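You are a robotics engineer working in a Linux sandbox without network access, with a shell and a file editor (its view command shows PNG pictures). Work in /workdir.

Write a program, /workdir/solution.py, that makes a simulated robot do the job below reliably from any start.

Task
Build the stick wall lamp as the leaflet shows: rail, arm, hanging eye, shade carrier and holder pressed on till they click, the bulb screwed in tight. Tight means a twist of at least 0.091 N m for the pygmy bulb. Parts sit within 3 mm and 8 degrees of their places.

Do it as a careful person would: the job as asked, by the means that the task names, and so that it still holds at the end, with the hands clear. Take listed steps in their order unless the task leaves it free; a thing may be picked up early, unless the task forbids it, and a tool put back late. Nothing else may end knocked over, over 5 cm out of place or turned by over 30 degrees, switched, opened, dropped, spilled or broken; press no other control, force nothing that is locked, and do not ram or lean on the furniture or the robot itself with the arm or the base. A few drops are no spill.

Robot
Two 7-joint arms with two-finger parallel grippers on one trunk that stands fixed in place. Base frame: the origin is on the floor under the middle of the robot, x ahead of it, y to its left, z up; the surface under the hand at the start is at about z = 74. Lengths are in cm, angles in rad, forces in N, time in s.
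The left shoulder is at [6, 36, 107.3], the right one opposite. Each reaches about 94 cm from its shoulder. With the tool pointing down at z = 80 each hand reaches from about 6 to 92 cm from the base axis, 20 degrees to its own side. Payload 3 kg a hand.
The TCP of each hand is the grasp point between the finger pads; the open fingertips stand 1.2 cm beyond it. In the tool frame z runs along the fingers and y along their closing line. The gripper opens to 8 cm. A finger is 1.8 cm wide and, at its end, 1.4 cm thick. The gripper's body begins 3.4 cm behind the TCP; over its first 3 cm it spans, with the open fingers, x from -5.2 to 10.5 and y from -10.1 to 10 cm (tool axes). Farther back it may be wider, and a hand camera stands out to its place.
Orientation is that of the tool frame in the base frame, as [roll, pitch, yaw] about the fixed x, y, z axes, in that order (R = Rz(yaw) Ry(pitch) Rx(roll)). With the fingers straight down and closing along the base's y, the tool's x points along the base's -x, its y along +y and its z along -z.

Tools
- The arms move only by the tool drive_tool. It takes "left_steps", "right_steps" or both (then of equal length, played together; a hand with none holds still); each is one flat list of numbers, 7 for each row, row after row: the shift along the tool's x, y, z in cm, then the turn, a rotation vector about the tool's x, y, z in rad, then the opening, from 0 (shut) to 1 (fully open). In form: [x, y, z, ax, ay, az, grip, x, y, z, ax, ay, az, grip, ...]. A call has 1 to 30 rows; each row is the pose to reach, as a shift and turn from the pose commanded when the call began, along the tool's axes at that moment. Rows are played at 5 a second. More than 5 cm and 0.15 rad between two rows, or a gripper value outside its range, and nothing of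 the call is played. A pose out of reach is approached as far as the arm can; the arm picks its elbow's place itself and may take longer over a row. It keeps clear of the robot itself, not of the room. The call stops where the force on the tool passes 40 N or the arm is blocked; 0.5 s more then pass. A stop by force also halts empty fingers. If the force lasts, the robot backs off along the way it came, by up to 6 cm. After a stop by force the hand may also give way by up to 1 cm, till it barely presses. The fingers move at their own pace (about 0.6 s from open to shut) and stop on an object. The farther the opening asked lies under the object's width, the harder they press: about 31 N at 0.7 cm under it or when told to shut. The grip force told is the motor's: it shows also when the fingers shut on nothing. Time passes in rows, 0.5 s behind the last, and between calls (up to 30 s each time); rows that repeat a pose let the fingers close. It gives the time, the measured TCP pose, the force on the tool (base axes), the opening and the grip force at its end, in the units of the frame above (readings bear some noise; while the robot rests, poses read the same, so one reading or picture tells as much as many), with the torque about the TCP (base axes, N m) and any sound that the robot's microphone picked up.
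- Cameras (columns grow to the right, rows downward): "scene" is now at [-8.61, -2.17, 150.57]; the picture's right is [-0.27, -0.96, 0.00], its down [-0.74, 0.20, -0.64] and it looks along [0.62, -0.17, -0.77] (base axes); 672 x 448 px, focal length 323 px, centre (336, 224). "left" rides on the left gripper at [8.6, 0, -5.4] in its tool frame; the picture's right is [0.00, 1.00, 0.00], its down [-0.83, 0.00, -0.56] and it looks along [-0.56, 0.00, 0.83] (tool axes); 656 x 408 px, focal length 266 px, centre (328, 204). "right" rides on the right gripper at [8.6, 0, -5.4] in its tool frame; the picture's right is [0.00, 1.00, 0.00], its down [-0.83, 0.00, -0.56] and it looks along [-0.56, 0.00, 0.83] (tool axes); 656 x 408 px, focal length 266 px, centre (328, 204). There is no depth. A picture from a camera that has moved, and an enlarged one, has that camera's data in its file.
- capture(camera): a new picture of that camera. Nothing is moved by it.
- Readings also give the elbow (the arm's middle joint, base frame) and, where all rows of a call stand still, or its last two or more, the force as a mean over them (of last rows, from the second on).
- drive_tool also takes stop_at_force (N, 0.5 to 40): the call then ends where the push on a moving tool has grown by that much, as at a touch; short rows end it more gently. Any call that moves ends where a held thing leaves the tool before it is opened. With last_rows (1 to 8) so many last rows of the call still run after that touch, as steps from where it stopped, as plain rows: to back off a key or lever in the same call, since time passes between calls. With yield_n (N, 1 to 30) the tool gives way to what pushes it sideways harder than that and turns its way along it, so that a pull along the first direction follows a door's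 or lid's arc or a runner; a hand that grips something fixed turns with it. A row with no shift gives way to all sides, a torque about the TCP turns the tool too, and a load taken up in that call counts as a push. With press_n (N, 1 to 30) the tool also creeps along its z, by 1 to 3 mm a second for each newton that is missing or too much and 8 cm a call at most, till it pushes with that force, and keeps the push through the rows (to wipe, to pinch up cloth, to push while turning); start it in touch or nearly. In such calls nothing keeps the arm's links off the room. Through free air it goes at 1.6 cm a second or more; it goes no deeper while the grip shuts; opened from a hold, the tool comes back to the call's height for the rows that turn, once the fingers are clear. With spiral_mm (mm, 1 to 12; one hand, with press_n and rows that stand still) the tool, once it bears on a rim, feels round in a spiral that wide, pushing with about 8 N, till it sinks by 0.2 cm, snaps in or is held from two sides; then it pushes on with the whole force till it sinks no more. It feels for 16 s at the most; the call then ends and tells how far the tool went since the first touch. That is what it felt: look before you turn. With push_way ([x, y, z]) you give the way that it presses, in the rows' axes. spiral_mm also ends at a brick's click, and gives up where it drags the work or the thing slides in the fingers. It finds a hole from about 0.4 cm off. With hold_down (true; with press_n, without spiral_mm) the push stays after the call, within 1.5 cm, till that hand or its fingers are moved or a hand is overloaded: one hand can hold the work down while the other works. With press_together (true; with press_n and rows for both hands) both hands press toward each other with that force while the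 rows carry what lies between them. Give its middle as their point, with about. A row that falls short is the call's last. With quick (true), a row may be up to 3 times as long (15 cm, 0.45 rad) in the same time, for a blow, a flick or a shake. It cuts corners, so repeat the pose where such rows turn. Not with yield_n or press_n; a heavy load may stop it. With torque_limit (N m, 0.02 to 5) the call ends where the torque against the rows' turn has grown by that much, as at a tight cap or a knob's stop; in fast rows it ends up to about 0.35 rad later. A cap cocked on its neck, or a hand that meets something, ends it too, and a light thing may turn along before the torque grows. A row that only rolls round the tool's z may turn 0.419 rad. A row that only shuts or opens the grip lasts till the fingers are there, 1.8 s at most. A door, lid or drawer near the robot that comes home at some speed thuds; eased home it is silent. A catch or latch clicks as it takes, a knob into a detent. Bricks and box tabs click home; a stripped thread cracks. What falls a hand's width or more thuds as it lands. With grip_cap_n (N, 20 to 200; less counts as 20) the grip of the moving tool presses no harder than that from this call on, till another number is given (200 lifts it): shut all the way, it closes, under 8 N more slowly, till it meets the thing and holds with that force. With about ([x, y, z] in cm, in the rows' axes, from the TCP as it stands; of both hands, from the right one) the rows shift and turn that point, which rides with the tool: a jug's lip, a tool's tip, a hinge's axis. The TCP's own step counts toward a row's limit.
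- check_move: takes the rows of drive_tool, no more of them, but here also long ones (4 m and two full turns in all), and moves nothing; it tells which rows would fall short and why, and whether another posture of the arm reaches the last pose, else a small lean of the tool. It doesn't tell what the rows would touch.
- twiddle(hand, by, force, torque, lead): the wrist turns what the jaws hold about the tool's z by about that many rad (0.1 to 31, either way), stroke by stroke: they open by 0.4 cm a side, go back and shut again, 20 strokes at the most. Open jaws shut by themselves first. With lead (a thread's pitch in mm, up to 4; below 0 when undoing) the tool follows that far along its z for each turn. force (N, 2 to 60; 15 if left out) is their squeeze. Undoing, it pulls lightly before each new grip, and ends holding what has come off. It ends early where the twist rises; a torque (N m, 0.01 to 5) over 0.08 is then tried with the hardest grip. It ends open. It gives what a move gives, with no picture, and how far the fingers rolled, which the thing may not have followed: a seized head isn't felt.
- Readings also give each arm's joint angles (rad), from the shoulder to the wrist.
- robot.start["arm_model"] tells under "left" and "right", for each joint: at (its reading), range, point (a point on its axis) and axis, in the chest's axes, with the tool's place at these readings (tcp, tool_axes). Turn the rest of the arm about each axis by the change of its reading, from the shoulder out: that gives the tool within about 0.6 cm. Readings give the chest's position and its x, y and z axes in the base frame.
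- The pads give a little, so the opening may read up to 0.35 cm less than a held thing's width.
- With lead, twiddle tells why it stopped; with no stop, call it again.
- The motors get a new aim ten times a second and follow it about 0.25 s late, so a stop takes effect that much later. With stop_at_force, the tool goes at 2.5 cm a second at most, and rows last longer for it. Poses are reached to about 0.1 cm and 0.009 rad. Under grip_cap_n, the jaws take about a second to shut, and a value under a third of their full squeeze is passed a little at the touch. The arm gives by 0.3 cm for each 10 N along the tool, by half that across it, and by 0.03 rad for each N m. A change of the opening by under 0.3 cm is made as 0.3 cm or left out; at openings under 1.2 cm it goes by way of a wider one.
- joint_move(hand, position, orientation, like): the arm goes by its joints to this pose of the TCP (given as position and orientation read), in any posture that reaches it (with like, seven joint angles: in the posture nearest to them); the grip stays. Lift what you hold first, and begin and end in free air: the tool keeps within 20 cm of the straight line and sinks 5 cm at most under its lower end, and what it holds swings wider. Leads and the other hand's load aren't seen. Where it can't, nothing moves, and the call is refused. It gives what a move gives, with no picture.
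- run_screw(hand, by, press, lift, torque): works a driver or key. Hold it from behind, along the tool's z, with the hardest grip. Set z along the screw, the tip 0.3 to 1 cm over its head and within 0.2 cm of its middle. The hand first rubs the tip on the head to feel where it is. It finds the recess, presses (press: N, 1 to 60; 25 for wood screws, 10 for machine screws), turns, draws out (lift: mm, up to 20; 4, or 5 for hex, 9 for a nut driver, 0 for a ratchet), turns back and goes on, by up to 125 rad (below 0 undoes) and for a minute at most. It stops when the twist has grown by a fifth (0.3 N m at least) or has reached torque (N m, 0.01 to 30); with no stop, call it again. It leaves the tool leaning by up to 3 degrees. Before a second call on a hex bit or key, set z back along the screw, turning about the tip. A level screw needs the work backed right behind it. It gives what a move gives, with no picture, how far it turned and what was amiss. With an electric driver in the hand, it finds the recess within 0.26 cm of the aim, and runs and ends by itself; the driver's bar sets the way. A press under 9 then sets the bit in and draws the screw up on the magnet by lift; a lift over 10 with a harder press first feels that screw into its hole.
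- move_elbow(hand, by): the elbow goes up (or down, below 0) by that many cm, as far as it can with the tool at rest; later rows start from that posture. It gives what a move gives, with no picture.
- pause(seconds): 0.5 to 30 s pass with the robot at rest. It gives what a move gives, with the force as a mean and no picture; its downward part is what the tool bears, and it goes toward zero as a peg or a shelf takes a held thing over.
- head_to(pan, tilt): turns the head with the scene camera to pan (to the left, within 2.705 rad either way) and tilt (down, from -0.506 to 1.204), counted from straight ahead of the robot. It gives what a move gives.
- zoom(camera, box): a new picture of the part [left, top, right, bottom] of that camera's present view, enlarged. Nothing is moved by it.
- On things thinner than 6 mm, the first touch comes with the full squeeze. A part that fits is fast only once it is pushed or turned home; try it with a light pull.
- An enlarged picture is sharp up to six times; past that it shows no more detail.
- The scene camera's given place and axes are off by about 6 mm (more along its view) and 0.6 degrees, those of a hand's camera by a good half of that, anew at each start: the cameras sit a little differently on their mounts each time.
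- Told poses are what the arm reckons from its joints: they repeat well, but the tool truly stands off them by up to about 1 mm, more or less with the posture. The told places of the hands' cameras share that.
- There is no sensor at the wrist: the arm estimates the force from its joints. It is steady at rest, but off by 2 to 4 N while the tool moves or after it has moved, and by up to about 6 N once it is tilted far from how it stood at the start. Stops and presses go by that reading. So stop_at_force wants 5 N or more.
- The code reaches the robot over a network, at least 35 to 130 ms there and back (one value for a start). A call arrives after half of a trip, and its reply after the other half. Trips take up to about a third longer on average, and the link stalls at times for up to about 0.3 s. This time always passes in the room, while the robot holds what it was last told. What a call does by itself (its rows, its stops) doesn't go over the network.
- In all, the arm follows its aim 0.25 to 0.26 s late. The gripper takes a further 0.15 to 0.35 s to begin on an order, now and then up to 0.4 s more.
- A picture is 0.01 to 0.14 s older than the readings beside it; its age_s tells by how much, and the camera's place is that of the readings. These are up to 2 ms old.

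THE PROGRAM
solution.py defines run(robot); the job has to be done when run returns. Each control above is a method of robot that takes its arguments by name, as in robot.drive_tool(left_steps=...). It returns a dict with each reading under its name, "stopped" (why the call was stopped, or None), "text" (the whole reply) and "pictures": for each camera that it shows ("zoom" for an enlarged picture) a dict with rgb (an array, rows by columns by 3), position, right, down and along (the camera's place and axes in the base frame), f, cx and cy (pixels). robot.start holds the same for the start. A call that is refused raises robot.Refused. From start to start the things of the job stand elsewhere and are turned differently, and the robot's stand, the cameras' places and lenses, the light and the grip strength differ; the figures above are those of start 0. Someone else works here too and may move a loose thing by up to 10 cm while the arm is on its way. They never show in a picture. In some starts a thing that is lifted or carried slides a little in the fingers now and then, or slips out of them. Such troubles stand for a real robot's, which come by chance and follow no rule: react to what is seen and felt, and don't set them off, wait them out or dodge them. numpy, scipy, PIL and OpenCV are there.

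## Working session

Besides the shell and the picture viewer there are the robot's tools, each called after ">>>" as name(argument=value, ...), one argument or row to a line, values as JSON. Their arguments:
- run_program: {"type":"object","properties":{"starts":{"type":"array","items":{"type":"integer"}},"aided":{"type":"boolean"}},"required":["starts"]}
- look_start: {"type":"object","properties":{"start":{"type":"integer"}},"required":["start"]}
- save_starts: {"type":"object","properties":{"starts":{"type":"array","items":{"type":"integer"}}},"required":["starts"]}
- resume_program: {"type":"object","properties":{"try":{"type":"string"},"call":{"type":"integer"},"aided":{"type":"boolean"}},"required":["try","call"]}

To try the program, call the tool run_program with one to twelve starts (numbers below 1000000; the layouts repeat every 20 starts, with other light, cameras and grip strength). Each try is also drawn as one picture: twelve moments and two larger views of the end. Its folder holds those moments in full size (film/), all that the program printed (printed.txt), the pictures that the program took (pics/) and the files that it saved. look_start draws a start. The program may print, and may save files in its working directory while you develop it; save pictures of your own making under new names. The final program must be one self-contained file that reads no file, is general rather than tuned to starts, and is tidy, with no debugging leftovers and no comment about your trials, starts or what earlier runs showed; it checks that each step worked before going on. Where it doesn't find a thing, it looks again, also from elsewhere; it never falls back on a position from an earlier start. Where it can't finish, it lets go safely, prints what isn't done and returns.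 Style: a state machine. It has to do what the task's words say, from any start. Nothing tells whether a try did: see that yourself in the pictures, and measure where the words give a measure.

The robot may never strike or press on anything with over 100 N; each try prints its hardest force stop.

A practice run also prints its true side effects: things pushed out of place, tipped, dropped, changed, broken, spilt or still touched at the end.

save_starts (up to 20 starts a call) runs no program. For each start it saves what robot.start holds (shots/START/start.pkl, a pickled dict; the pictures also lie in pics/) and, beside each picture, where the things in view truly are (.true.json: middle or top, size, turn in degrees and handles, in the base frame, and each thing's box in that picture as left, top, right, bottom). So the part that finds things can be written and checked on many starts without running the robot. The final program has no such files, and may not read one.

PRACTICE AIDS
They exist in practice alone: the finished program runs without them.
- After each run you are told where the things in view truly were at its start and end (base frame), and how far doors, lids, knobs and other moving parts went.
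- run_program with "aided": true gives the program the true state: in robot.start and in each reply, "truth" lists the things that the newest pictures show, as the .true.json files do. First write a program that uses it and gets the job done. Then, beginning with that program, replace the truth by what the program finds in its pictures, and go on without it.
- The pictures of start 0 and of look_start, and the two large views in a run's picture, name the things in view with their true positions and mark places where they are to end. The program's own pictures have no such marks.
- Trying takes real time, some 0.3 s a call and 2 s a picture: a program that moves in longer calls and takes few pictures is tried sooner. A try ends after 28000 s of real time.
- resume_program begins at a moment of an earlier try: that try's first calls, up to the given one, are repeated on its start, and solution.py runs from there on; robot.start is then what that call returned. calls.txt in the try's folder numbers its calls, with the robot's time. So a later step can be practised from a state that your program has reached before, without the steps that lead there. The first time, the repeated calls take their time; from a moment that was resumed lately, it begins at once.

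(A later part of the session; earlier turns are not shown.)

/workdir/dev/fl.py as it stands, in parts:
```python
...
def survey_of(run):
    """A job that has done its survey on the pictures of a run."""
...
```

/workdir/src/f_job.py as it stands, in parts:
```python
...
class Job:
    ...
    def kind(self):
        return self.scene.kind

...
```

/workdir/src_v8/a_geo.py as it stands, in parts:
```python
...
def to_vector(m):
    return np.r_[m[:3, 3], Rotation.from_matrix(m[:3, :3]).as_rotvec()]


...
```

View /workdir/runs/071_start407/film.png

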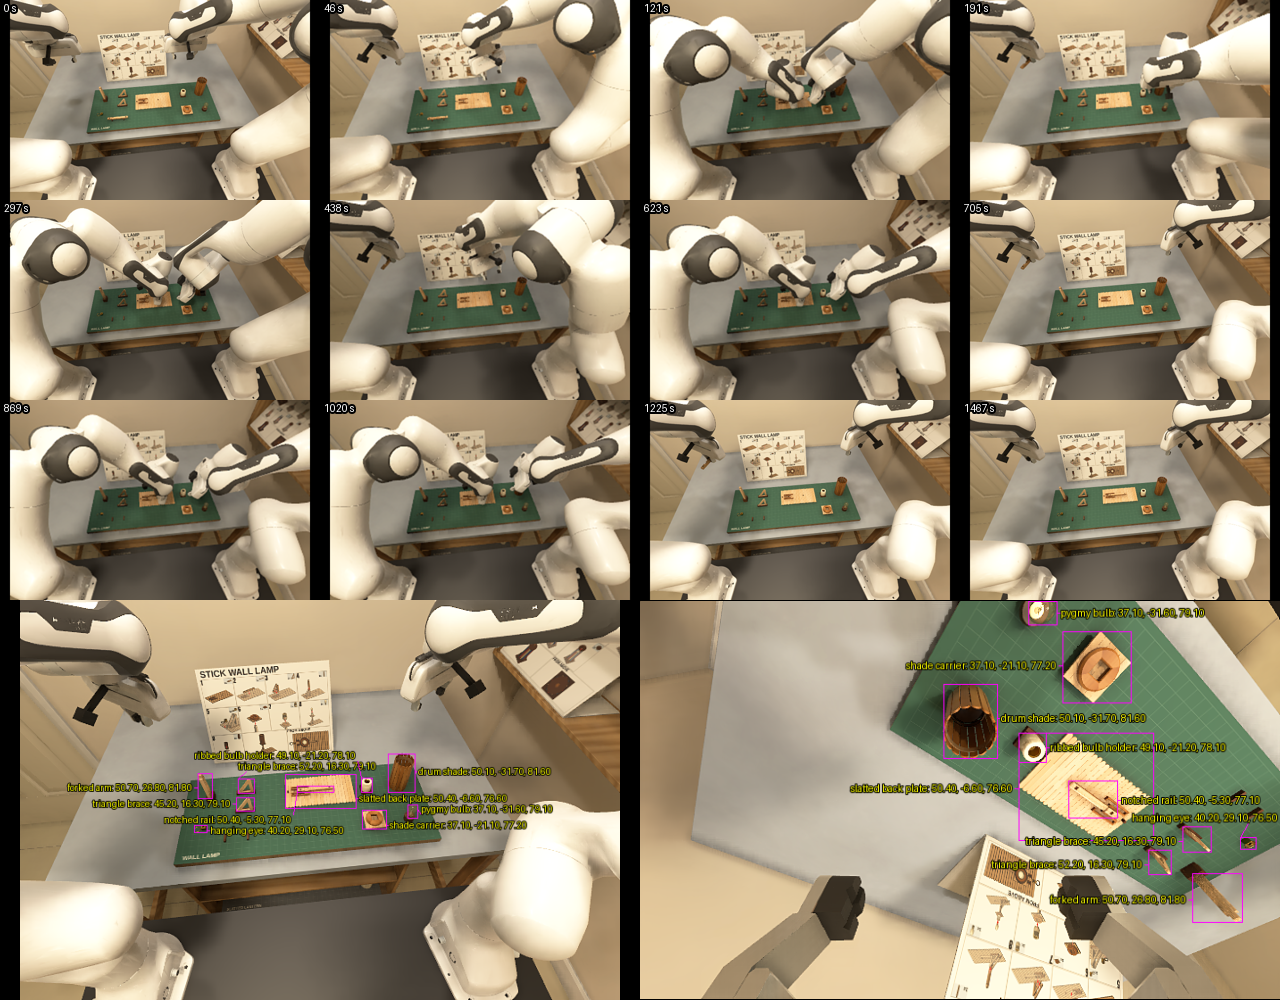

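```bash
cd /workdir; ls runs/071_start407 runs/071_start407/film; sed -n 1,175p runs/071_start407/calls.txt | awk '{printf "%s %s %s | ", $1,$2,$4} NR%8==0{print ""}'; ls runs/071_start407/pics | head -80 | tr '\n' ' '; echo; sed -n 1,100p runs/071_start408/calls.txt | awk '{printf "%s %s %s | ", $1,$2,$4} NR%8==0{print ""}'
```

```text
runs/071_start407:
calls.txt
film
film.png
pics
printed.txt
solution.py

runs/071_start407/film:
00_0s.png
01_46s.png
02_121s.png
03_191s.png
04_297s.png
05_438s.png
06_623s.png
07_705s.png
08_869s.png
09_1020s.png
10_1225s.png
11_1467s.png
1 0.1 capture | 2 0.2 check_move | 3 1.4 drive_tool | 4 3.6 drive_tool | 5 3.8 check_move | 6 6.2 drive_tool | 7 8.2 drive_tool | 8 9.4 pause | 
9 9.5 capture | 10 10.1 check_move | 11 11.2 drive_tool | 12 14.0 drive_tool | 13 15.2 pause | 14 15.3 capture | 15 15.6 check_move | 16 19.6 drive_tool | 
17 20.8 pause | 18 20.9 capture | 19 21.2 check_move | 20 24.4 drive_tool | 21 25.6 pause | 22 25.7 capture | 23 26.1 check_move | 24 27.9 drive_tool | 
25 30.5 drive_tool | 26 30.6 check_move | 27 32.9 drive_tool | 28 35.0 drive_tool | 29 36.3 pause | 30 36.4 capture | 31 37.0 check_move | 32 38.0 drive_tool | 
33 40.8 drive_tool | 34 42.0 pause | 35 42.1 capture | 36 42.5 check_move | 37 46.5 drive_tool | 38 47.7 pause | 39 47.8 capture | 40 48.1 check_move | 
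41 51.5 drive_tool | 42 52.7 pause | 43 52.8 capture | 44 82.9 check_move | 45 85.3 drive_tool | 46 86.9 drive_tool | 47 88.7 drive_tool | 48 88.9 check_move | 
49 91.9 drive_tool | 50 95.4 drive_tool | 51 95.5 check_move | 52 96.7 pause | 53 96.8 zoom | 54 97.9 drive_tool | 55 100.5 drive_tool | 56 102.0 drive_tool | 
57 103.6 drive_tool | 58 103.7 check_move | 59 104.0 check_move | 60 107.2 drive_tool | 61 108.8 drive_tool | 62 110.0 pause | 63 110.1 zoom | 64 110.2 zoom | 
65 112.5 drive_tool | 66 113.9 drive_tool | 67 115.1 drive_tool | 68 118.3 drive_tool | 69 119.5 drive_tool | 70 120.8 drive_tool | 71 122.0 drive_tool | 72 123.2 drive_tool | 
73 124.4 drive_tool | 74 125.6 drive_tool | 75 126.8 pause | 76 126.9 zoom | 77 127.0 zoom | 78 129.2 drive_tool | 79 130.4 drive_tool | 80 131.6 pause | 
81 131.7 zoom | 82 131.8 zoom | 83 134.6 drive_tool | 84 135.8 pause | 85 135.9 zoom | 86 136.1 zoom | 87 138.8 drive_tool | 88 140.0 pause | 
89 140.1 zoom | 90 140.2 zoom | 91 143.0 drive_tool | 92 144.4 drive_tool | 93 145.7 drive_tool | 94 148.9 drive_tool | 95 150.1 drive_tool | 96 151.4 drive_tool | 
97 152.6 pause | 98 152.7 zoom | 99 152.8 zoom | 100 155.4 drive_tool | 101 156.6 drive_tool | 102 158.0 drive_tool | 103 159.3 drive_tool | 104 162.5 drive_tool | 
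105 163.7 drive_tool | 106 164.9 drive_tool | 107 166.2 drive_tool | 108 167.3 pause | 109 167.4 zoom | 110 167.6 zoom | 111 170.0 drive_tool | 112 171.2 drive_tool | 
113 172.4 pause | 114 174.4 drive_tool | 115 176.4 drive_tool | 116 178.4 drive_tool | 117 178.5 capture | 118 178.7 check_move | 119 181.8 drive_tool | 120 186.4 drive_tool | 
121 186.6 check_move | 122 187.6 drive_tool | 123 191.4 drive_tool | 124 192.6 pause | 125 192.7 capture | 126 193.3 check_move | 127 194.3 drive_tool | 128 197.1 drive_tool | 
129 198.3 pause | 130 198.4 capture | 131 198.7 check_move | 132 202.7 drive_tool | 133 203.9 pause | 134 204.0 capture | 135 204.3 check_move | 136 207.5 drive_tool | 
137 208.7 pause | 138 208.8 capture | 139 210.4 check_move | 140 212.8 drive_tool | 141 214.2 drive_tool | 142 214.5 check_move | 143 217.9 drive_tool | 144 221.5 drive_tool | 
145 223.1 drive_tool | 146 224.3 pause | 147 224.4 zoom | 148 224.6 zoom | 149 226.5 drive_tool | 150 227.8 drive_tool | 151 229.0 drive_tool | 152 232.2 drive_tool | 
153 233.4 drive_tool | 154 234.7 drive_tool | 155 235.9 pause | 156 236.1 zoom | 157 236.2 zoom | 158 239.2 drive_tool | 159 240.2 drive_tool | 160 241.4 pause | 
161 241.5 zoom | 162 241.6 zoom | 163 244.4 drive_tool | 164 245.8 drive_tool | 165 246.9 drive_tool | 166 250.5 drive_tool | 167 251.7 pause | 168 251.8 zoom | 
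169 251.9 zoom | 170 254.7 drive_tool | 171 255.7 drive_tool | 172 257.0 drive_tool | 173 258.2 drive_tool | 174 261.6 drive_tool | 175 262.8 pause | 000_left.json 000_left.png 000_right.json 000_right.png 000_scene.json 000_scene.png 001_scene.json 001_scene.png 010_left.json 010_left.png 016_left.json 016_left.png 021_left.json 021_left.png 026_left.json 026_left.png 035_right.json 035_right.png 041_right.json 041_right.png 046_right.json 046_right.png 051_right.json 051_right.png 064_zoom.json 064_zoom.png 076_zoom.json 076_zoom.png 077_zoom.json 077_zoom.png 091_zoom.json 091_zoom.png 092_zoom.json 092_zoom.png 097_zoom.json 097_zoom.png 098_zoom.json 098_zoom.png 1002_right.json 1002_right.png 1011_zoom.json 1011_zoom.png 1012_zoom.json 1012_zoom.png 1018_zoom.json 1018_zoom.png 1019_zoom.json 1019_zoom.png 101_zoom.json 101_zoom.png 1029_zoom.json 1029_zoom.png 102_zoom.json 102_zoom.png 1030_zoom.json 1030_zoom.png 1040_zoom.json 1040_zoom.png 1041_zoom.json 1041_zoom.png 1045_zoom.json 1045_zoom.png 1046_zoom.json 1046_zoom.png 1049_zoom.json 1049_zoom.png 1050_zoom.json 1050_zoom.png 1053_zoom.json 1053_zoom.png 1054_zoom.json 1054_zoom.png 106_zoom.json 106_zoom.png 107_zoom.json 107_zoom.png 117_zoom.json 117_zoom.png 118_zoom.json 118_zoom.png 
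1 0.1 capture | 2 0.2 check_move | 3 1.2 drive_tool | 4 3.7 drive_tool | 5 3.8 check_move | 6 5.8 drive_tool | 7 7.8 drive_tool | 8 8.9 pause | 
9 9.0 capture | 10 9.5 check_move | 11 10.5 drive_tool | 12 13.3 drive_tool | 13 14.4 pause | 14 14.5 capture | 15 15.0 check_move | 16 19.0 drive_tool | 
17 20.0 drive_tool | 18 21.1 pause | 19 21.2 capture | 20 21.6 check_move | 21 24.7 drive_tool | 22 25.7 drive_tool | 23 26.9 pause | 24 26.9 capture | 
25 27.3 check_move | 26 29.1 drive_tool | 27 31.8 drive_tool | 28 31.9 check_move | 29 34.3 drive_tool | 30 36.5 drive_tool | 31 37.8 pause | 32 37.8 capture | 
33 38.4 check_move | 34 39.4 drive_tool | 35 41.9 drive_tool | 36 43.1 pause | 37 43.1 capture | 38 43.5 check_move | 39 47.5 drive_tool | 40 48.6 pause | 
41 48.7 capture | 42 49.1 check_move | 43 52.3 drive_tool | 44 53.2 drive_tool | 45 54.4 pause | 46 54.5 capture | 47 83.1 check_move | 48 85.4 drive_tool | 
49 87.0 drive_tool | 50 88.6 drive_tool | 51 88.7 check_move | 52 91.9 drive_tool | 53 95.2 drive_tool | 54 95.3 check_move | 55 96.5 pause | 56 96.5 zoom | 
57 97.7 drive_tool | 58 100.0 drive_tool | 59 101.4 drive_tool | 60 103.0 drive_tool | 61 103.1 check_move | 62 103.3 check_move | 63 106.3 drive_tool | 64 107.8 drive_tool | 
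65 109.0 pause | 66 109.1 zoom | 67 109.2 zoom | 68 111.2 drive_tool | 69 113.4 drive_tool | 70 115.2 drive_tool | 71 116.3 drive_tool | 72 117.5 drive_tool | 
73 118.7 drive_tool | 74 119.8 drive_tool | 75 121.2 drive_tool | 76 122.8 drive_tool | 77 124.0 pause | 78 124.0 zoom | 79 124.1 zoom | 80 125.4 check_move | 
81 126.3 drive_tool | 82 127.3 drive_tool | 83 128.5 drive_tool | 84 128.6 check_move | 85 129.8 drive_tool | 86 132.1 drive_tool | 87 132.2 check_move | 88 133.4 pause | 
89 133.4 zoom | 90 134.6 drive_tool | 91 136.9 drive_tool | 92 138.1 drive_tool | 93 139.7 drive_tool | 94 139.8 check_move | 95 139.9 check_move | 96 140.9 drive_tool | 
97 143.1 drive_tool | 98 144.6 drive_tool | 99 145.8 pause | 100 145.8 zoom | 
```

```bash
cd /workdir; python3 - <<'E'
import cv2,numpy as np
ns=[64,76,77,91,92,97,98,101,102,106,107,117,118]
ims=[cv2.resize(cv2.imread('runs/071_start407/pics/%03d_zoom.png'%n)[::-1,::-1],(640,398)) for n in ns]
for n,i in zip(ns,ims): cv2.putText(i,str(n),(5,25),0,0.9,(0,255,255),2)
ims=ims[1:]
cv2.imwrite('v/a.jpg',np.vstack([np.hstack(ims[k:k+2]) for k in range(0,8,2)]))
E
```

```text
(no output)
```

View /workdir/v/a.jpg

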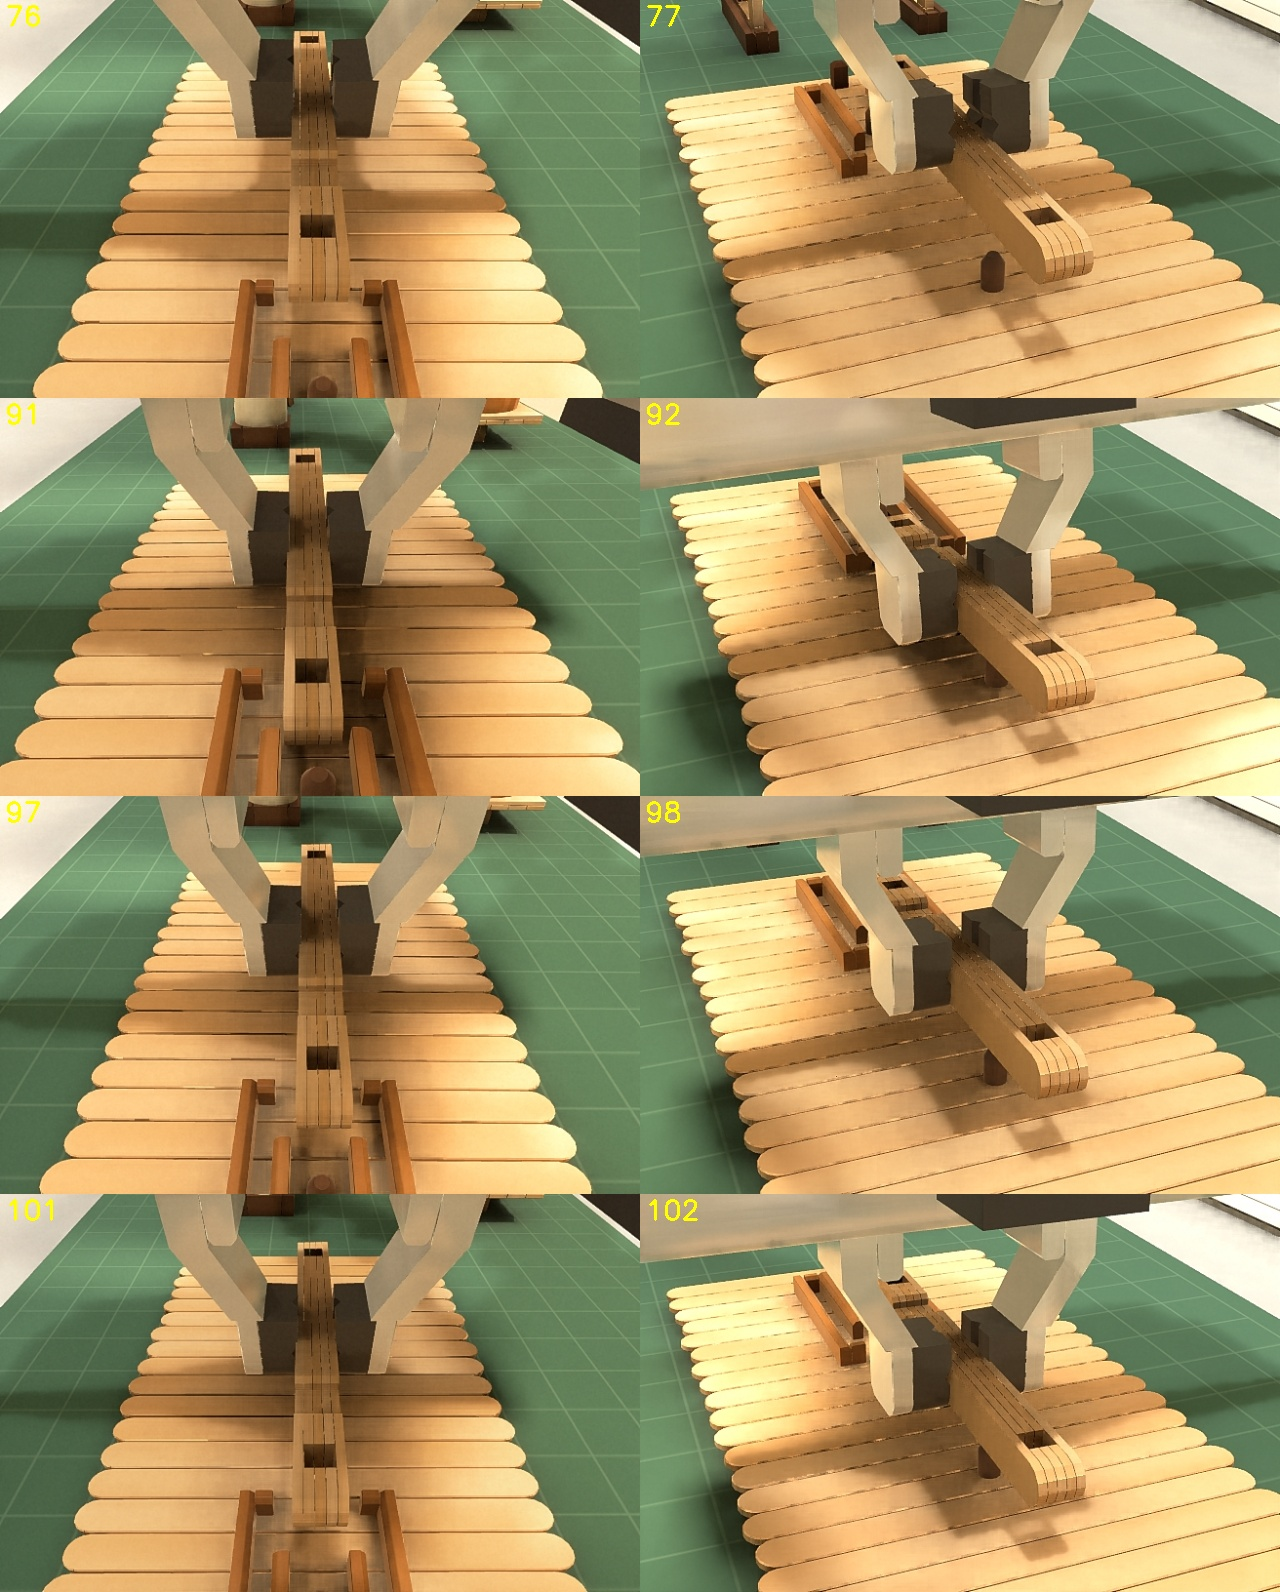

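```bash
cd /workdir; cat src/c_fit.py; sed -n 140,156p src/b_models.py; cat > dev/t53.py <<'E'
exec(open('/workdir/dev/fl.py').read())
job=survey_of('071_start407')
print('plate',to_vector(job.scene.plate))
for i in job.scene.items: print(i.kind.name,to_vector(i.pose))
E
python3 dev/t53.py
```

```text
# ---------------------------------------------------------------------------- fitting shapes to pictures

CHANCE = 0.3        # the share of a shape's edges that may match where it is not
SURE = 0.36         # the share from which it counts as seen
CLEAR = 0.5         # the share from which there is no need to look farther


class View:
    """A picture with the pose of its camera, and the solids that may block the sight."""

    def __init__(self, picture, camera, blockers=()):
        self.rgb = np.asarray(picture["rgb"], np.float32)[..., :3]
        self.f, self.centre = picture["f"], np.array([picture["cx"], picture["cy"]], float)
        self.size = np.array(self.rgb.shape[1::-1])
        self.camera, self.blockers = camera, list(blockers)
        self.play = (0,) * 6
        self._maps = {}

    def project(self, points):
        """Pixel coordinates and depths."""
        q = (points - self.camera[:3, 3]) @ self.camera[:3, :3]
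        depth = np.maximum(q[..., 2], 1e-3)
        return self.centre + self.f * q[..., :2] / depth[..., None], depth

    def cast(self, pixels, z=0.0):
        """Where the rays through these pixels meet a level plane."""
        rays = np.c_[(pixels - self.centre) / self.f, np.ones(len(pixels))] @ self.camera[:3, :3].T
        return self.camera[:3, 3] + rays * ((z - self.camera[2, 3]) / np.minimum(rays[:, 2:], -1e-3))

    def shows(self, pixels, margin=3):
        return ((pixels > margin) & (pixels < self.size - margin)).all(-1)

    @staticmethod
    def sample(image, pixels):
        grid = (pixels.reshape(len(pixels), -1, 2) - 0.5).astype(np.float32)
        out = cv2.remap(image, grid, None, cv2.INTER_LINEAR, borderMode=cv2.BORDER_REPLICATE)
        return out.reshape(pixels.shape[:-1] + image.shape[2:])

    def covered(self, solids, margin):
        """Where convex solids show in the picture."""
        mask = np.zeros(self.rgb.shape[:2], np.uint8)
        for corners in solids:
            pixels, depth = self.project(corners)
            if depth.min() > 1:
                cv2.fillConvexPoly(mask, cv2.convexHull(pixels.astype(np.int32)), 1)
        return cv2.dilate(mask, np.ones((2 * margin + 1,) * 2)) > 0

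    def green(self):
        """Where the picture has the colour of the board."""
        r, g, b = np.moveaxis(np.log(cv2.GaussianBlur(self.rgb, (0, 0), 0.7) + 5), -1, 0)
        return (g - r > 0.08) & (g - b > 0.15) & (g - b < 0.6)

    def edge_maps(self, slack):
        """For twelve directions, how clear an edge lies within slack pixels of each pixel."""
        slack = max(1, round(slack))
        if slack not in self._maps:
            blur = max(1.0, 0.3 * slack)
            image = cv2.GaussianBlur(self.rgb, (0, 0), blur)
            gain = (blur + 1.0) / 8 / (image.mean(2, keepdims=True) + 25)
            gx, gy = (cv2.Sobel(image, cv2.CV_32F, *d) * gain for d in ((1, 0), (0, 1)))
            xx, xy, yy = (gx * gx).mean(2), (gx * gy).mean(2), (gy * gy).mean(2)
            disc = cv2.getStructuringElement(cv2.MORPH_ELLIPSE, (2 * slack + 1,) * 2)
            maps = []
            for t in np.arange(12) * PI / 12:
                c, s = np.float32(np.cos(t)), np.float32(np.sin(t))
                across = c * c * xx + 2 * c * s * xy + s * s * yy
                clear = (across / (xx + yy + 1e-9)) ** 4 * across / (across + 0.06 ** 2)
                maps.append(cv2.GaussianBlur(cv2.dilate(clear, disc), (0, 0), 0.5 * slack))
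            self._maps[slack] = np.array(maps)
        return self._maps[slack]


@dataclass(eq=False)
class Body:
    """A shape at a pose, which a fit may change by about `play` along and about the axes `axes`."""
    shape: Shape
    pose: np.ndarray
    play: tuple = (0, 0, 0, 0, 0, 0)
    axes: np.ndarray = None
    support: float = 0.0
    seen: float = 0.0

    @property
    def evidence(self):
        return (self.support - CHANCE) * self.seen

    def near(self, points, distance):
        return self.shape.nearest(apply(inverse(self.pose), points), distance) < distance

    def pivot(self):
        return self.pose @ pose(self.shape.middle) if self.axes is None else self.axes


def visible_edges(view, body, others):
    """Edge points of a body in a view: places, pixels, normals, pixels per cm and lengths."""
    eye = view.camera[:3, 3]
    shape = body.shape
    index = shape.outline(apply(inverse(body.pose), eye))
    points = apply(body.pose, shape.at[index])
    ground = -BOARD_THICKNESS * (np.abs(points[:, :2]) > BOARD).any(1)
    keep = view.shows(view.project(points)[0]) & (points[:, 2] > ground - 0.02)
    for other in (body, *others, *view.blockers):
        back = inverse(other.pose)
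        keep[keep] = ~other.shape.hides(apply(back, points[keep]), apply(back, eye))
    index, points = index[keep], points[keep]
    pixels, depth = view.project(points)
    run = (view.project(points + 0.01 * shape.along[index] @ body.pose[:3, :3].T)[0] - pixels) / 0.01
    scale = view.f / depth
    length = shape.length[index] * np.linalg.norm(run, axis=1) / scale
    return points, pixels, unit(run[:, ::-1] * (1, -1)), scale, length


def nearest_edges(view, pixels, normals, reach):
    """Offset in pixels and clearness of the best edge along each normal."""
    steps = np.arange(-np.ceil(reach) - 4, np.ceil(reach) + 4.1, 0.5)
    sideways = (normals[:, ::-1] * (1, -1))[:, None, None] * np.linspace(-2, 2, 3)[:, None]
    patch = view.sample(view.rgb, (pixels[:, None] + normals[:, None] * steps[:, None])[:, :, None] + sideways)
    profile = patch.mean(2)
    slope = np.sqrt((ndimage.gaussian_filter1d(profile, 2.0, axis=1, order=1) ** 2).mean(2)) * 2
    contrast = 2 * slope / (profile.mean(2) + 25)
    clear = contrast ** 2 / (contrast ** 2 + 0.05 ** 2)
    peak = (slope >= np.roll(slope, 1, 1)) & (slope > np.roll(slope, -1, 1)) & (np.abs(steps) <= reach)
    merit = peak * clear * contrast ** 0.3 * np.exp(-(steps / reach) ** 2)
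    rows, k = np.arange(len(pixels)), merit.argmax(1).clip(1, len(steps) - 2)
    before, at, after = (slope[rows, k + d] for d in (-1, 0, 1))
    offset = steps[k] + (0.25 * (before - after) / np.minimum(before - 2 * at + after, -1e-6)).clip(-0.5, 0.5)
    return offset, clear[rows, k] * peak[rows, k]


def refine(views, bodies, fixed=(), reaches=(0.15, 0.1, 0.06, 0.05)):
    """Moves the bodies, and the cameras if they have play, till the edges match the pictures."""
    play = np.concatenate([item.play for item in (*bodies, *views)]).astype(float)
    free = play > 0
    total = np.zeros(len(play))
    for reach in reaches:
        rows, misses, weights, owners, lengths, slack = [], [], [], [], [], []
        for (v, view), (b, body) in itertools.product(enumerate(views), enumerate(bodies)):
            others = [o for o in (*bodies, *fixed) if o is not body]
            points, pixels, normals, scale, length = visible_edges(view, body, others)
            if not len(points):
                continue
            offset, clear = nearest_edges(view, pixels, normals, max(1.5, reach * np.median(scale)))
            lever = np.c_[normals, -((pixels - view.centre) / view.f * normals).sum(1)] @ view.camera[:3, :3].T
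            row = np.zeros((len(points), len(play)))
            for column, axes, sign in ((b, body.pivot(), 1), (len(bodies) + v, view.camera, -1)):
                local = lever @ axes[:3, :3]
                row[:, 6 * column:6 * column + 6] = sign * np.c_[local, np.cross(apply(inverse(axes), points), local)]
            rows.append(row[:, free])
            misses.append(offset / scale)
            weights.append(clear)
            lengths.append(length)
            slack.append(np.maximum(0.04, 0.8 / scale))
            owners.append(np.full(len(points), b))
        if not rows:
            break
        rows, misses, weights, owners, lengths, slack = map(
            np.concatenate, (rows, misses, weights, owners, lengths, slack))
        step, left = np.zeros(len(play)), misses
        for _ in range(5):
            w = weights * lengths / 0.03 ** 2 / (1 + (left / (0.35 * reach)) ** 2)
            step[free] = np.linalg.solve(rows.T @ (rows * w[:, None]) + np.diag(play[free] ** -2.0),
                                         rows.T @ (w * misses) - total[free] / play[free] ** 2)
            left = misses - rows @ step[free]
        total += step
        for b, body in enumerate(bodies):
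            axes = body.pivot()
            body.pose = axes @ from_vector(step[6 * b:6 * b + 6]) @ inverse(axes) @ body.pose
            mine = owners == b
            body.seen = lengths[mine].sum()
            body.support = (weights * lengths * np.exp(-(left / slack) ** 2))[mine].sum() / max(body.seen, 1.0)
        for v, view in enumerate(views, len(bodies)):
            view.camera = view.camera @ from_vector(step[6 * v:6 * v + 6])


def search(views, body, moves, slack, fixed=(), keep=3):
    """The best distinct (score, pose) among moves (vectors in the body's pivot axes) by their edges."""
    axes = body.pivot()
    turns = Rotation.from_rotvec(moves[:, 3:]).as_matrix()
    score, least = np.zeros(len(moves)), 0.0
    for view in views:
        points, _, normals, scale, length = visible_edges(view, body, fixed)
        if len(points) < 5:
            continue
        pick = np.searchsorted(np.cumsum(length), (np.arange(200) + 0.5) / 200 * length.sum())
        maps = view.edge_maps(slack * np.median(scale))
        way = np.round(np.arctan2(normals[pick, 1], normals[pick, 0]) / PI * 12).astype(int) % 12
        local = apply(inverse(axes), points[pick]) @ turns.transpose(0, 2, 1) + moves[:, None, :3]
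        pixels = view.project(apply(axes, local))[0]
        u, v = np.moveaxis(pixels.clip(0, view.size - 1).astype(int), -1, 0)
        score += np.where(view.shows(pixels, 0), maps[way, v, u], 0.2).mean(1) * length.sum()
        least += CHANCE * length.sum()
    metric = moves * np.r_[1, 1, 1, [np.linalg.norm(body.shape.high - body.shape.low) / 3] * 3]
    found = []
    while len(found) < keep and score.max() > 0:
        best = score.argmax()
        found.append((score[best] - least, axes @ from_vector(moves[best]) @ inverse(axes) @ body.pose))
        score[np.linalg.norm(metric - metric[best], axis=1) < 2.5 * slack] = 0
    return found


def locate(views, body, ranges, fixed=(), step=0.12):
    """Fits a body that may be off by the given ranges along and about its pivot axes."""
    radius = np.linalg.norm(body.shape.high - body.shape.low) / 2
    while True:
        grids = [span(r, step if k < 3 else step / radius * 1.5) for k, r in enumerate(ranges)]
        if np.prod([len(g) for g in grids]) < 12000:
            break
        step *= 1.15
    starts = search(views, body, lattice(*grids), 0.6 * step, fixed) or [(0, body.pose)]
    trials = [Body(body.shape, start, body.play, body.axes) for _, start in starts]
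    for trial in trials:
        refine(views, [trial], fixed, (1.3 * step, 0.12, 0.08, 0.05))
    enough = 0.6 * max(trial.seen for trial in trials)
    return max(trials, key=lambda trial: trial.support * min(trial.seen, enough))


        return np.nonzero(np.where(self.sharp, np.maximum(a, b) >= 0, a * b < 0))[0]


def plate_shape():
    def wall(x0, x1, inner, outer):
        lip = inner + 0.13 * np.sign(outer - inner)
        return np.vstack([box(x0, x1, inner, outer, 0.6, 1.07), box(x0, x1, lip, outer, 1.2, 1.2)])

    solids = [lathe([(0.25, 0.6), (0.25, 1.3), (0.14, 1.45)], x, 16) for x in (-5.8, 3.2)]
    solids.append(np.vstack([square(0.25, 0.6, 1.35), square(0.13, 1.5, 1.5)]) + (-9.8, 0, 0))
    for side in (1, -1):
        solids += [wall(-8.85, -3.11, 1.43 * side, 1.76 * side),
                   wall(-8.85, -4.65, 0.96 * side, 0.62 * side),
                   box(-8.85, -8.54, 0.96 * side, 1.43 * side, 0.6, 1.19),
                   box(-3.46, -3.11, 1.05 * side, 1.43 * side, 0.6, 1.19)]
    ends = [level([(x, -5.1), (x, 5.1)], 0.6) for x in (-10.65, 10.65)]
    return Shape(solids, ends, [box(-10.65, 10.65, -5.55, 5.55, 0, 0.6)])
calib left 4 [44.576 -4.202 75.973 -0.002 -0.001 -1.571] [ 0.3   -0.257 -0.763 -0.004 -0.001  0.002] 1.9074562224128544
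calib right 4 [44.598 -2.12  75.858 -0.001 -0.001 -1.574] [-0.12  -0.022 -0.149 -0.002  0.003  0.001] 0.7312634797077707
  standing 0.93 0.44/769 [-0.026  2.032  0.004]
  standing 0.74 0.36/769 [-2.739  2.006  0.004]
  standing 0.98 0.64/276 [-22.503  -8.505  -0.001]
  standing 0.85 0.69/244 [-20.493   0.489  -0.002]
  standing 0.81 0.74/218 [-20.494   7.496  -0.001]
  standing 0.71 0.26/207 [-24.347  -7.805  -3.137]
  standing 0.69 0.27/241 [-19.875  -7.827   3.14 ]
  standing 0.79 0.57/224 [-31.003   6.     -3.135]
  standing 0.71 0.18/229 [29.762 -7.242  1.282]
  standing 0.66 0.21/293 [18.88   3.927 -1.561]
  standing 0.96 0.77/83 [-32.002  -4.499   0.005]
  standing 0.93 0.77/83 [-32.002  -4.499   0.004]
  standing 0.90 0.33/129 [-18.401   0.459  -3.131]
  standing 0.87 0.35/129 [-20.44    0.461  -3.115]
  standing 0.90 0.64/413 [19.001 -7.502 -1.57 ]
  standing 0.86 0.24/287 [29.89   5.089  2.042]
  standing 0.99 0.59/229 [18.997  4.493  1.585]
  standing 0.88 0.24/184 [29.767 -7.407 -0.592]
  standing 0.85 0.24/185 [-31.477   5.802  -1.537]
  standing 0.98 0.66/128 [29.497 -7.509  1.622]
  standing 0.87 0.21/151 [19.113  4.543 -0.199]
  standing 0.86 0.26/126 [-31.378   5.957   2.784]
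  standing 0.82 0.51/975 [29.504  5.514 -0.761]
plate [-0.026  2.032 -0.012  0.     0.     0.004]
hanging eye [-32.002  -4.499   0.018   0.      0.      0.005]
bulb [29.497 -7.509  0.014  0.     0.     1.622]
rail [-22.503  -8.505   0.796   0.      0.     -0.001]
holder [18.997  4.493  0.102  0.     0.     1.585]
brace [-20.494   7.496   0.021   0.      0.     -0.001]
brace [-20.493   0.489   0.023   0.      0.     -0.002]
shade carrier [19.001 -7.502  0.01   0.     0.    -1.57 ]
arm [-31.003   6.     -0.019  -0.     -0.     -3.135]
shade [29.504  5.514 -0.026  0.     0.    -0.761]
```

```bash
cd /workdir; cat src/d_board.py | sed -n 85,170p; sed -n 1,60p src/d_fallen.py
```

```text
def calibrate(told, true, board):
    """The board's pose in the base frame and the camera's offset, from told and true camera poses."""
    def misses(x):
        each = [to_vector(inverse(board @ from_vector(x[:6]) @ b) @ a @ from_vector(x[6:])) for a, b in zip(told, true)]
        return np.r_[(np.array(each) / ((0.04,) * 3 + (0.001,) * 3)).ravel(), x[6:] / ((0.4,) * 3 + (0.006,) * 3)]

    fit = least_squares(misses, np.zeros(12), loss="soft_l1")
    return board @ from_vector(fit.x[:6]), from_vector(fit.x[6:]), np.abs(fit.fun).max()


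def carve(views):
    """A voxel map over the board: 1 where a thing may be, 0 where the board shows through."""
    axes = span(BOARD[0], VOXEL), span(BOARD[1], VOXEL), (np.arange(40) + 0.5) * VOXEL
    points = lattice(*axes)
    free, hidden = np.zeros(len(points), bool), np.zeros(len(points), int)
    for view in views:
        pixels, depth = view.project(points)
        index = np.nonzero(view.shows(pixels) & (depth > 3))[0]
        u, v = pixels[index].astype(int).T
        green = cv2.erode(view.green().astype(np.uint8), np.ones((2, 2)))[v, u] > 0
        free[index[green]] = True
        hidden[index] += (np.abs(view.cast(pixels[index])[:, :2]) < BOARD - 0.3).all(1)
    return np.where(free, 0, np.where(hidden > 1, 1, 0.3)).astype(np.float32).reshape([len(a) for a in axes])


def match(volume, shape, rest, keep=4):
    """The best (score, pose) of a shape in the voxel map, lying as `rest` has it and turned any way."""
    corners = apply(rest, np.vstack(shape.corners))
    centre = np.r_[(corners.min(0) + corners.max(0))[:2] / 2, 0]
    radius = np.linalg.norm((corners - centre)[:, :2], axis=1).max()
    low, high = corners.min(0) - 1.2, corners.max(0) + 1.2
    low[2], high[2] = 0.1, min(high[2], volume.shape[2] * VOXEL - 0.01)
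    cloud = np.random.default_rng(0).uniform(low, high, (6000, 3))
    distance = shape.distance(apply(inverse(rest), cloud))
    inner, outer = cloud[distance < 0][:120], cloud[(distance > 0.5) & (distance < 1.2)]
    shaded = sum(shape.hides(apply(inverse(rest), outer - np.outer(outer[:, 2] + 0.1, way)),
                             apply(inverse(rest), 1e4 * np.array(way))).astype(int)
                 for way in ((0, 0, 1), (0.7, 0, 1), (-0.7, 0, 1), (0, 0.7, 1), (0, -0.7, 1)))
    outer = outer[shaded < 3][:200]
    weights = np.r_[np.full(len(inner), 1 / len(inner)), np.full(len(outer), -1 / len(outer))].astype(np.float32)
    pad = int((radius + 2) / VOXEL) + 2
    layers = np.ascontiguousarray(np.pad(volume, ((pad, pad), (pad, pad), (0, 0))).transpose(2, 0, 1))
    nx, ny = volume.shape[:2]
    best, best_yaw = np.full((nx, ny), -1, np.float32), np.zeros((nx, ny))
    for yaw in np.linspace(0, 2 * PI, 4 * int(np.ceil(PI * radius / 0.9)), endpoint=False):
        cells = apply(flat(0, 0, 0, yaw), np.vstack([inner, outer]) - centre) / VOXEL + (pad + 0.5, pad + 0.5, 0)
        score = np.zeros((nx, ny), np.float32)
        for (i, j, k), weight in zip(cells.astype(int), weights):
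            score += weight * layers[k, i:i + nx, j:j + ny]
        best_yaw[score > best] = yaw
        best = np.maximum(best, score)
    found = []
    for _ in range(keep):
        i, j = np.unravel_index(best.argmax(), best.shape)
        at = flat((i - nx // 2) * VOXEL, (j - ny // 2) * VOXEL, 0, best_yaw[i, j])
        found.append((float(best[i, j]), at @ pose(-centre) @ rest))
        best[max(0, i - 7):i + 8, max(0, j - 7):j + 8] = -1
    return found


def fit_level(views, shape, at, reach, turn=0.4, fixed=()):
    """The best fit of a shape that has been shifted and turned on the level."""
    body = Body(shape, at, (1, 1, 0.03, 0, 0, 0.2), pose(apply(at, shape.middle)))
    turn = min(turn, 2 * reach / np.linalg.norm(np.ptp(apply(at, shape.bounds()), axis=0)[:2]))
    return locate(views, body, (reach, reach, 0, 0, 0, turn), fixed)


def find_standing(views, volume, shape, height, headings):
    """(merit, fit) of an upright shape wherever the voxel map may hold it, as the best of so many headings."""
    found = match(volume, shape, flat(0, 0, height))
    for score, at in found:
        if score > found[0][0] - 0.2:
            fits = [fit_level(views, shape, at @ flat(0, 0, 0, 2 * PI * k / headings), 0.5) for k in range(headings)]
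            best = max(fits, key=lambda fit: fit.support)
            log('  standing %.2f %.2f/%.0f' % (score, best.support, best.seen), to_vector(best.pose)[[0, 1, 5]])
            if best.support > SURE:
                yield score + best.support, best


# ---------------------------------------------------------------------------- parts that lie any way up

FREE_PLAY = (1, 1, 1, 0.3, 0.3, 0.3)


def oddness(views, bodies, plate):
    """Points on the board, the plate and the table, and a map of where something shows that is none of the bodies."""
    xs, ys = span(BOARD[0] + 14, 0.4), span(BOARD[1] + 12, 0.4)
    points = lattice(xs, ys, [0.0])
    outside = (np.abs(points[:, :2]) - BOARD).max(1)
    off_plate = (np.abs(apply(inverse(plate), points)[:, :2]) - PLATE.shape.high[:2]).max(1)
    points[:, 2] = np.select([outside > 0, off_plate < 0], [-BOARD_THICKNESS, 0.6], 0)
    slab = [apply(plate, PLATE.shape.source[2][0])]
    solids = [apply(body.pose, c) for body in bodies for c in body.shape.corners if np.ptp(c[:, 1]) < 10]
    total, count = np.zeros(len(points)), np.zeros(len(points))
    for view in views:
        def at(image, shift=(0, 0, 0)):
            grid = view.project(points + shift)[0].reshape(len(xs), -1, 2)
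            return view.sample(image.astype(np.float32), grid).ravel()

        pixels, depth = view.project(points)
        known = view.shows(pixels) & (depth > 3) & (depth < 50) & (at(view.covered(solids, 3)) < 0.5)
        for blocker in view.blockers:
            known &= ~blocker.shape.hides(*(apply(inverse(blocker.pose), p) for p in (points, view.camera[:3, 3])))
        light = np.log(cv2.GaussianBlur(view.rgb.mean(2), (0, 0), 0.8) + 20)
        along, across = (np.abs(at(light, 0.2 * way) - at(light, -0.2 * way)) for way in (plate[:3, 1], plate[:3, 0]))
        bare = (outside < -0.4) & (at(view.covered(slab, 3)) < 0.5)
        odd = np.select([bare, off_plate < -0.7, outside > 2.0],
                        [1 - at(view.green(), 0.3 * Z), np.clip(along / 0.12 - 0.3, 0, 1),
                         0.7 * np.clip(np.hypot(along, across) / 0.15 - 0.3, 0, 1)], np.nan)
        known &= ~np.isnan(odd)
        total[known] += odd[known]
        count[known] += 1
    return points, ndimage.gaussian_filter((total / np.maximum(count, 2)).reshape(len(xs), -1), 1.0) ** 2


def odd_spots(points, odd, radius, near, keep=5):
    """The places where a thing of this size is most likely, if it was last seen near a point."""
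    merit = ndimage.gaussian_filter(odd, radius).ravel()
    merit *= (points[:, 1] < BOARD[1] + 7) / (1 + (np.linalg.norm(points[:, :2] - near[:2], axis=1) / 20) ** 2)
    picture_of('odd', odd)
    spots = []
    for _ in range(keep):
        spots.append(points[merit.argmax()])
        merit[np.linalg.norm(points - spots[-1], axis=1) < max(4.0, radius)] = 0
    return spots


def best_twin(views, body, fixed):
    """The best fit among the poses in which the body fills nearly the same box; one back on its stand is likelier."""
    def merit(fit):
        return fit.evidence * (1.2 if any(apart(fit.pose, other.pose)[0] < 0.5 for other in fixed) else 1)

    shape = body.shape
    size, middle = shape.high - shape.low, pose(shape.middle)
    trials = [Body(shape, body.pose @ middle @ pose(turn=turn.as_rotvec()) @ inverse(middle), FREE_PLAY)
              for turn in Rotation.create_group("O") if np.abs(np.abs(turn.apply(size)) - size).max() < 0.2]
    return max((locate(views, trial, (*0.06 * size, 0, 0, 0), fixed) for trial in trials), key=merit)
```

```bash
cd /workdir; sed -n 1,84p src/d_board.py; python3 - <<'E'
import cv2,numpy as np
ims=[cv2.imread('runs/071_start407/pics/%s.png'%n) for n in ('010_left','016_left','021_left','026_left')]
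sc=cv2.imread('runs/071_start407/pics/001_scene.png')
cv2.imwrite('v/a.jpg',np.vstack([np.hstack(ims[:2]),np.hstack(ims[2:]),np.pad(sc,((0,0),(0,1312-672),(0,0)))]))
E
```

```text
# ---------------------------------------------------------------------------- the board and what is on it

BOARD_RIM = Shape([box(-37, 37, -15, 15, -0.015, 0)], step=0.5)
GROUND = Shape(blanks=[box(-37, 37, -15, 15, -9, 0), box(-90, 90, -60, 60, -20, -BOARD_THICKNESS)])
VOXEL = 0.3


def camera_pose(picture):
    u, _, v = np.linalg.svd(np.array([picture["right"], picture["down"], picture["along"]], float).T)
    m = pose(picture["position"])
    m[:3, :3] = u @ v
    return m


def find_board(picture):
    """The rough pose of the board in the base frame, or None if it is not wholly in the picture."""
    view = View(picture, camera_pose(picture))
    mask = cv2.morphologyEx(view.green().astype(np.uint8), cv2.MORPH_OPEN, np.ones((3, 3)))
    count, labels, stats, _ = cv2.connectedComponentsWithStats(mask)
    if count < 2:
        return None
    rows, columns = np.nonzero(labels == 1 + stats[1:, cv2.CC_STAT_AREA].argmax())
    z = TABLE_Z + BOARD_THICKNESS
    points = view.cast(np.c_[columns, rows] + 0.5, z)[:, :2].astype(np.float32)
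    centre, sides, angle = cv2.minAreaRect(points)
    if np.abs(np.sort(sides)[::-1] - 2 * BOARD).max() > 3.5:
        return None
    yaw = np.radians(angle if sides[0] > sides[1] else angle + 90)
    return flat(*centre, z, yaw % PI - PI)


def grid_lines(view, reach):
    """Points of the board's grid, with the pixels at which they show and the lines' normals there."""
    across = lattice(np.arange(-35, 36, 2.0), np.arange(-13.5, 14, 1.0), [0.0])
    along = lattice(np.arange(-34.5, 35, 1.0), np.arange(-14, 15, 2.0), [0.0])
    points = np.vstack([across, along])
    ways = np.repeat([(0, 1.0, 0), (1.0, 0, 0)], [len(across), len(along)], axis=0)
    pixels, depth = view.project(points)
    keep = view.shows(pixels, 8) & (depth > 3)
    points, ways, pixels = points[keep], ways[keep], pixels[keep]
    if len(points) < 50:
        return points, pixels, pixels
    run = view.project(points + 0.3 * ways)[0] - pixels
    normals = unit(run[:, ::-1] * (1, -1))
    scale = 10 * np.abs(((view.project(points + 0.1 * ways[:, [1, 0, 2]])[0] - pixels) * normals).sum(1))
    steps = span(reach + 0.25, 0.02)
    patch = (pixels[:, None] + normals[:, None] * np.outer(scale, steps)[..., None])[:, :, None]
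    patch = patch + run[:, None, None] * np.linspace(-1, 1, 7)[:, None]
    width = max(0.05, 0.8 / np.median(scale)) / 0.02
    profile = view.sample(np.log(view.rgb.sum(2) + 10), patch).mean(2).astype(float)
    ridge = -ndimage.gaussian_filter1d(profile, width, axis=1, order=2, mode="nearest", truncate=6) * width ** 2
    rows, k = np.arange(len(points)), ridge[:, 12:-12].argmax(1) + 12
    before, at, after = (ridge[rows, k + d] for d in (-1, 0, 1))
    offset = steps[k] + 0.01 * (before - after) / np.minimum(before - 2 * at + after, -1e-9)
    clean = view.sample(cv2.erode(view.green().astype(np.float32), np.ones((3, 3))), patch).min((1, 2)) > 0.5
    good = clean & (at > 0.008) & (at >= np.maximum(before, after)) & (scale > 3.5)
    return points[good], (pixels + normals * (offset * scale)[:, None])[good], normals[good]


def register(view, rough):
    """Corrects a wide view's camera pose by the board's rim and grid.  Tells whether that worked."""
    mask = np.repeat(view.green()[..., None] * 200.0, 3, axis=2)
    outline = View({"rgb": mask, "f": view.f, "cx": view.centre[0], "cy": view.centre[1]}, view.camera, view.blockers)
    rim = Body(BOARD_RIM, np.eye(4), (2, 2, 0.5, 0.005, 0.005, 0.05))
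    if rough:
        moves = lattice(span(3.6, 0.3), span(3, 0.3), [0], [0], [0], span(0.04, 0.01))
        found = search([outline], rim, moves, 0.4, keep=1)
        if not found:
            return False
        rim.pose = found[0][1]
    refine([outline], [rim], reaches=(1.2, 0.8, 0.5))
    view.camera = inverse(rim.pose) @ view.camera
    for reach in (0.7, 0.4, 0.2):
        points, pixels, normals = grid_lines(view, reach)
        if len(points) < 150:
            return False
        start = view.camera

        def misses(change):
            view.camera = start @ from_vector(change)
            return ((view.project(points)[0] - pixels) * normals).sum(1)

        left = misses(least_squares(misses, np.zeros(6), loss="soft_l1", f_scale=0.3).x)
    return np.median(np.abs(left)) < 0.4
```

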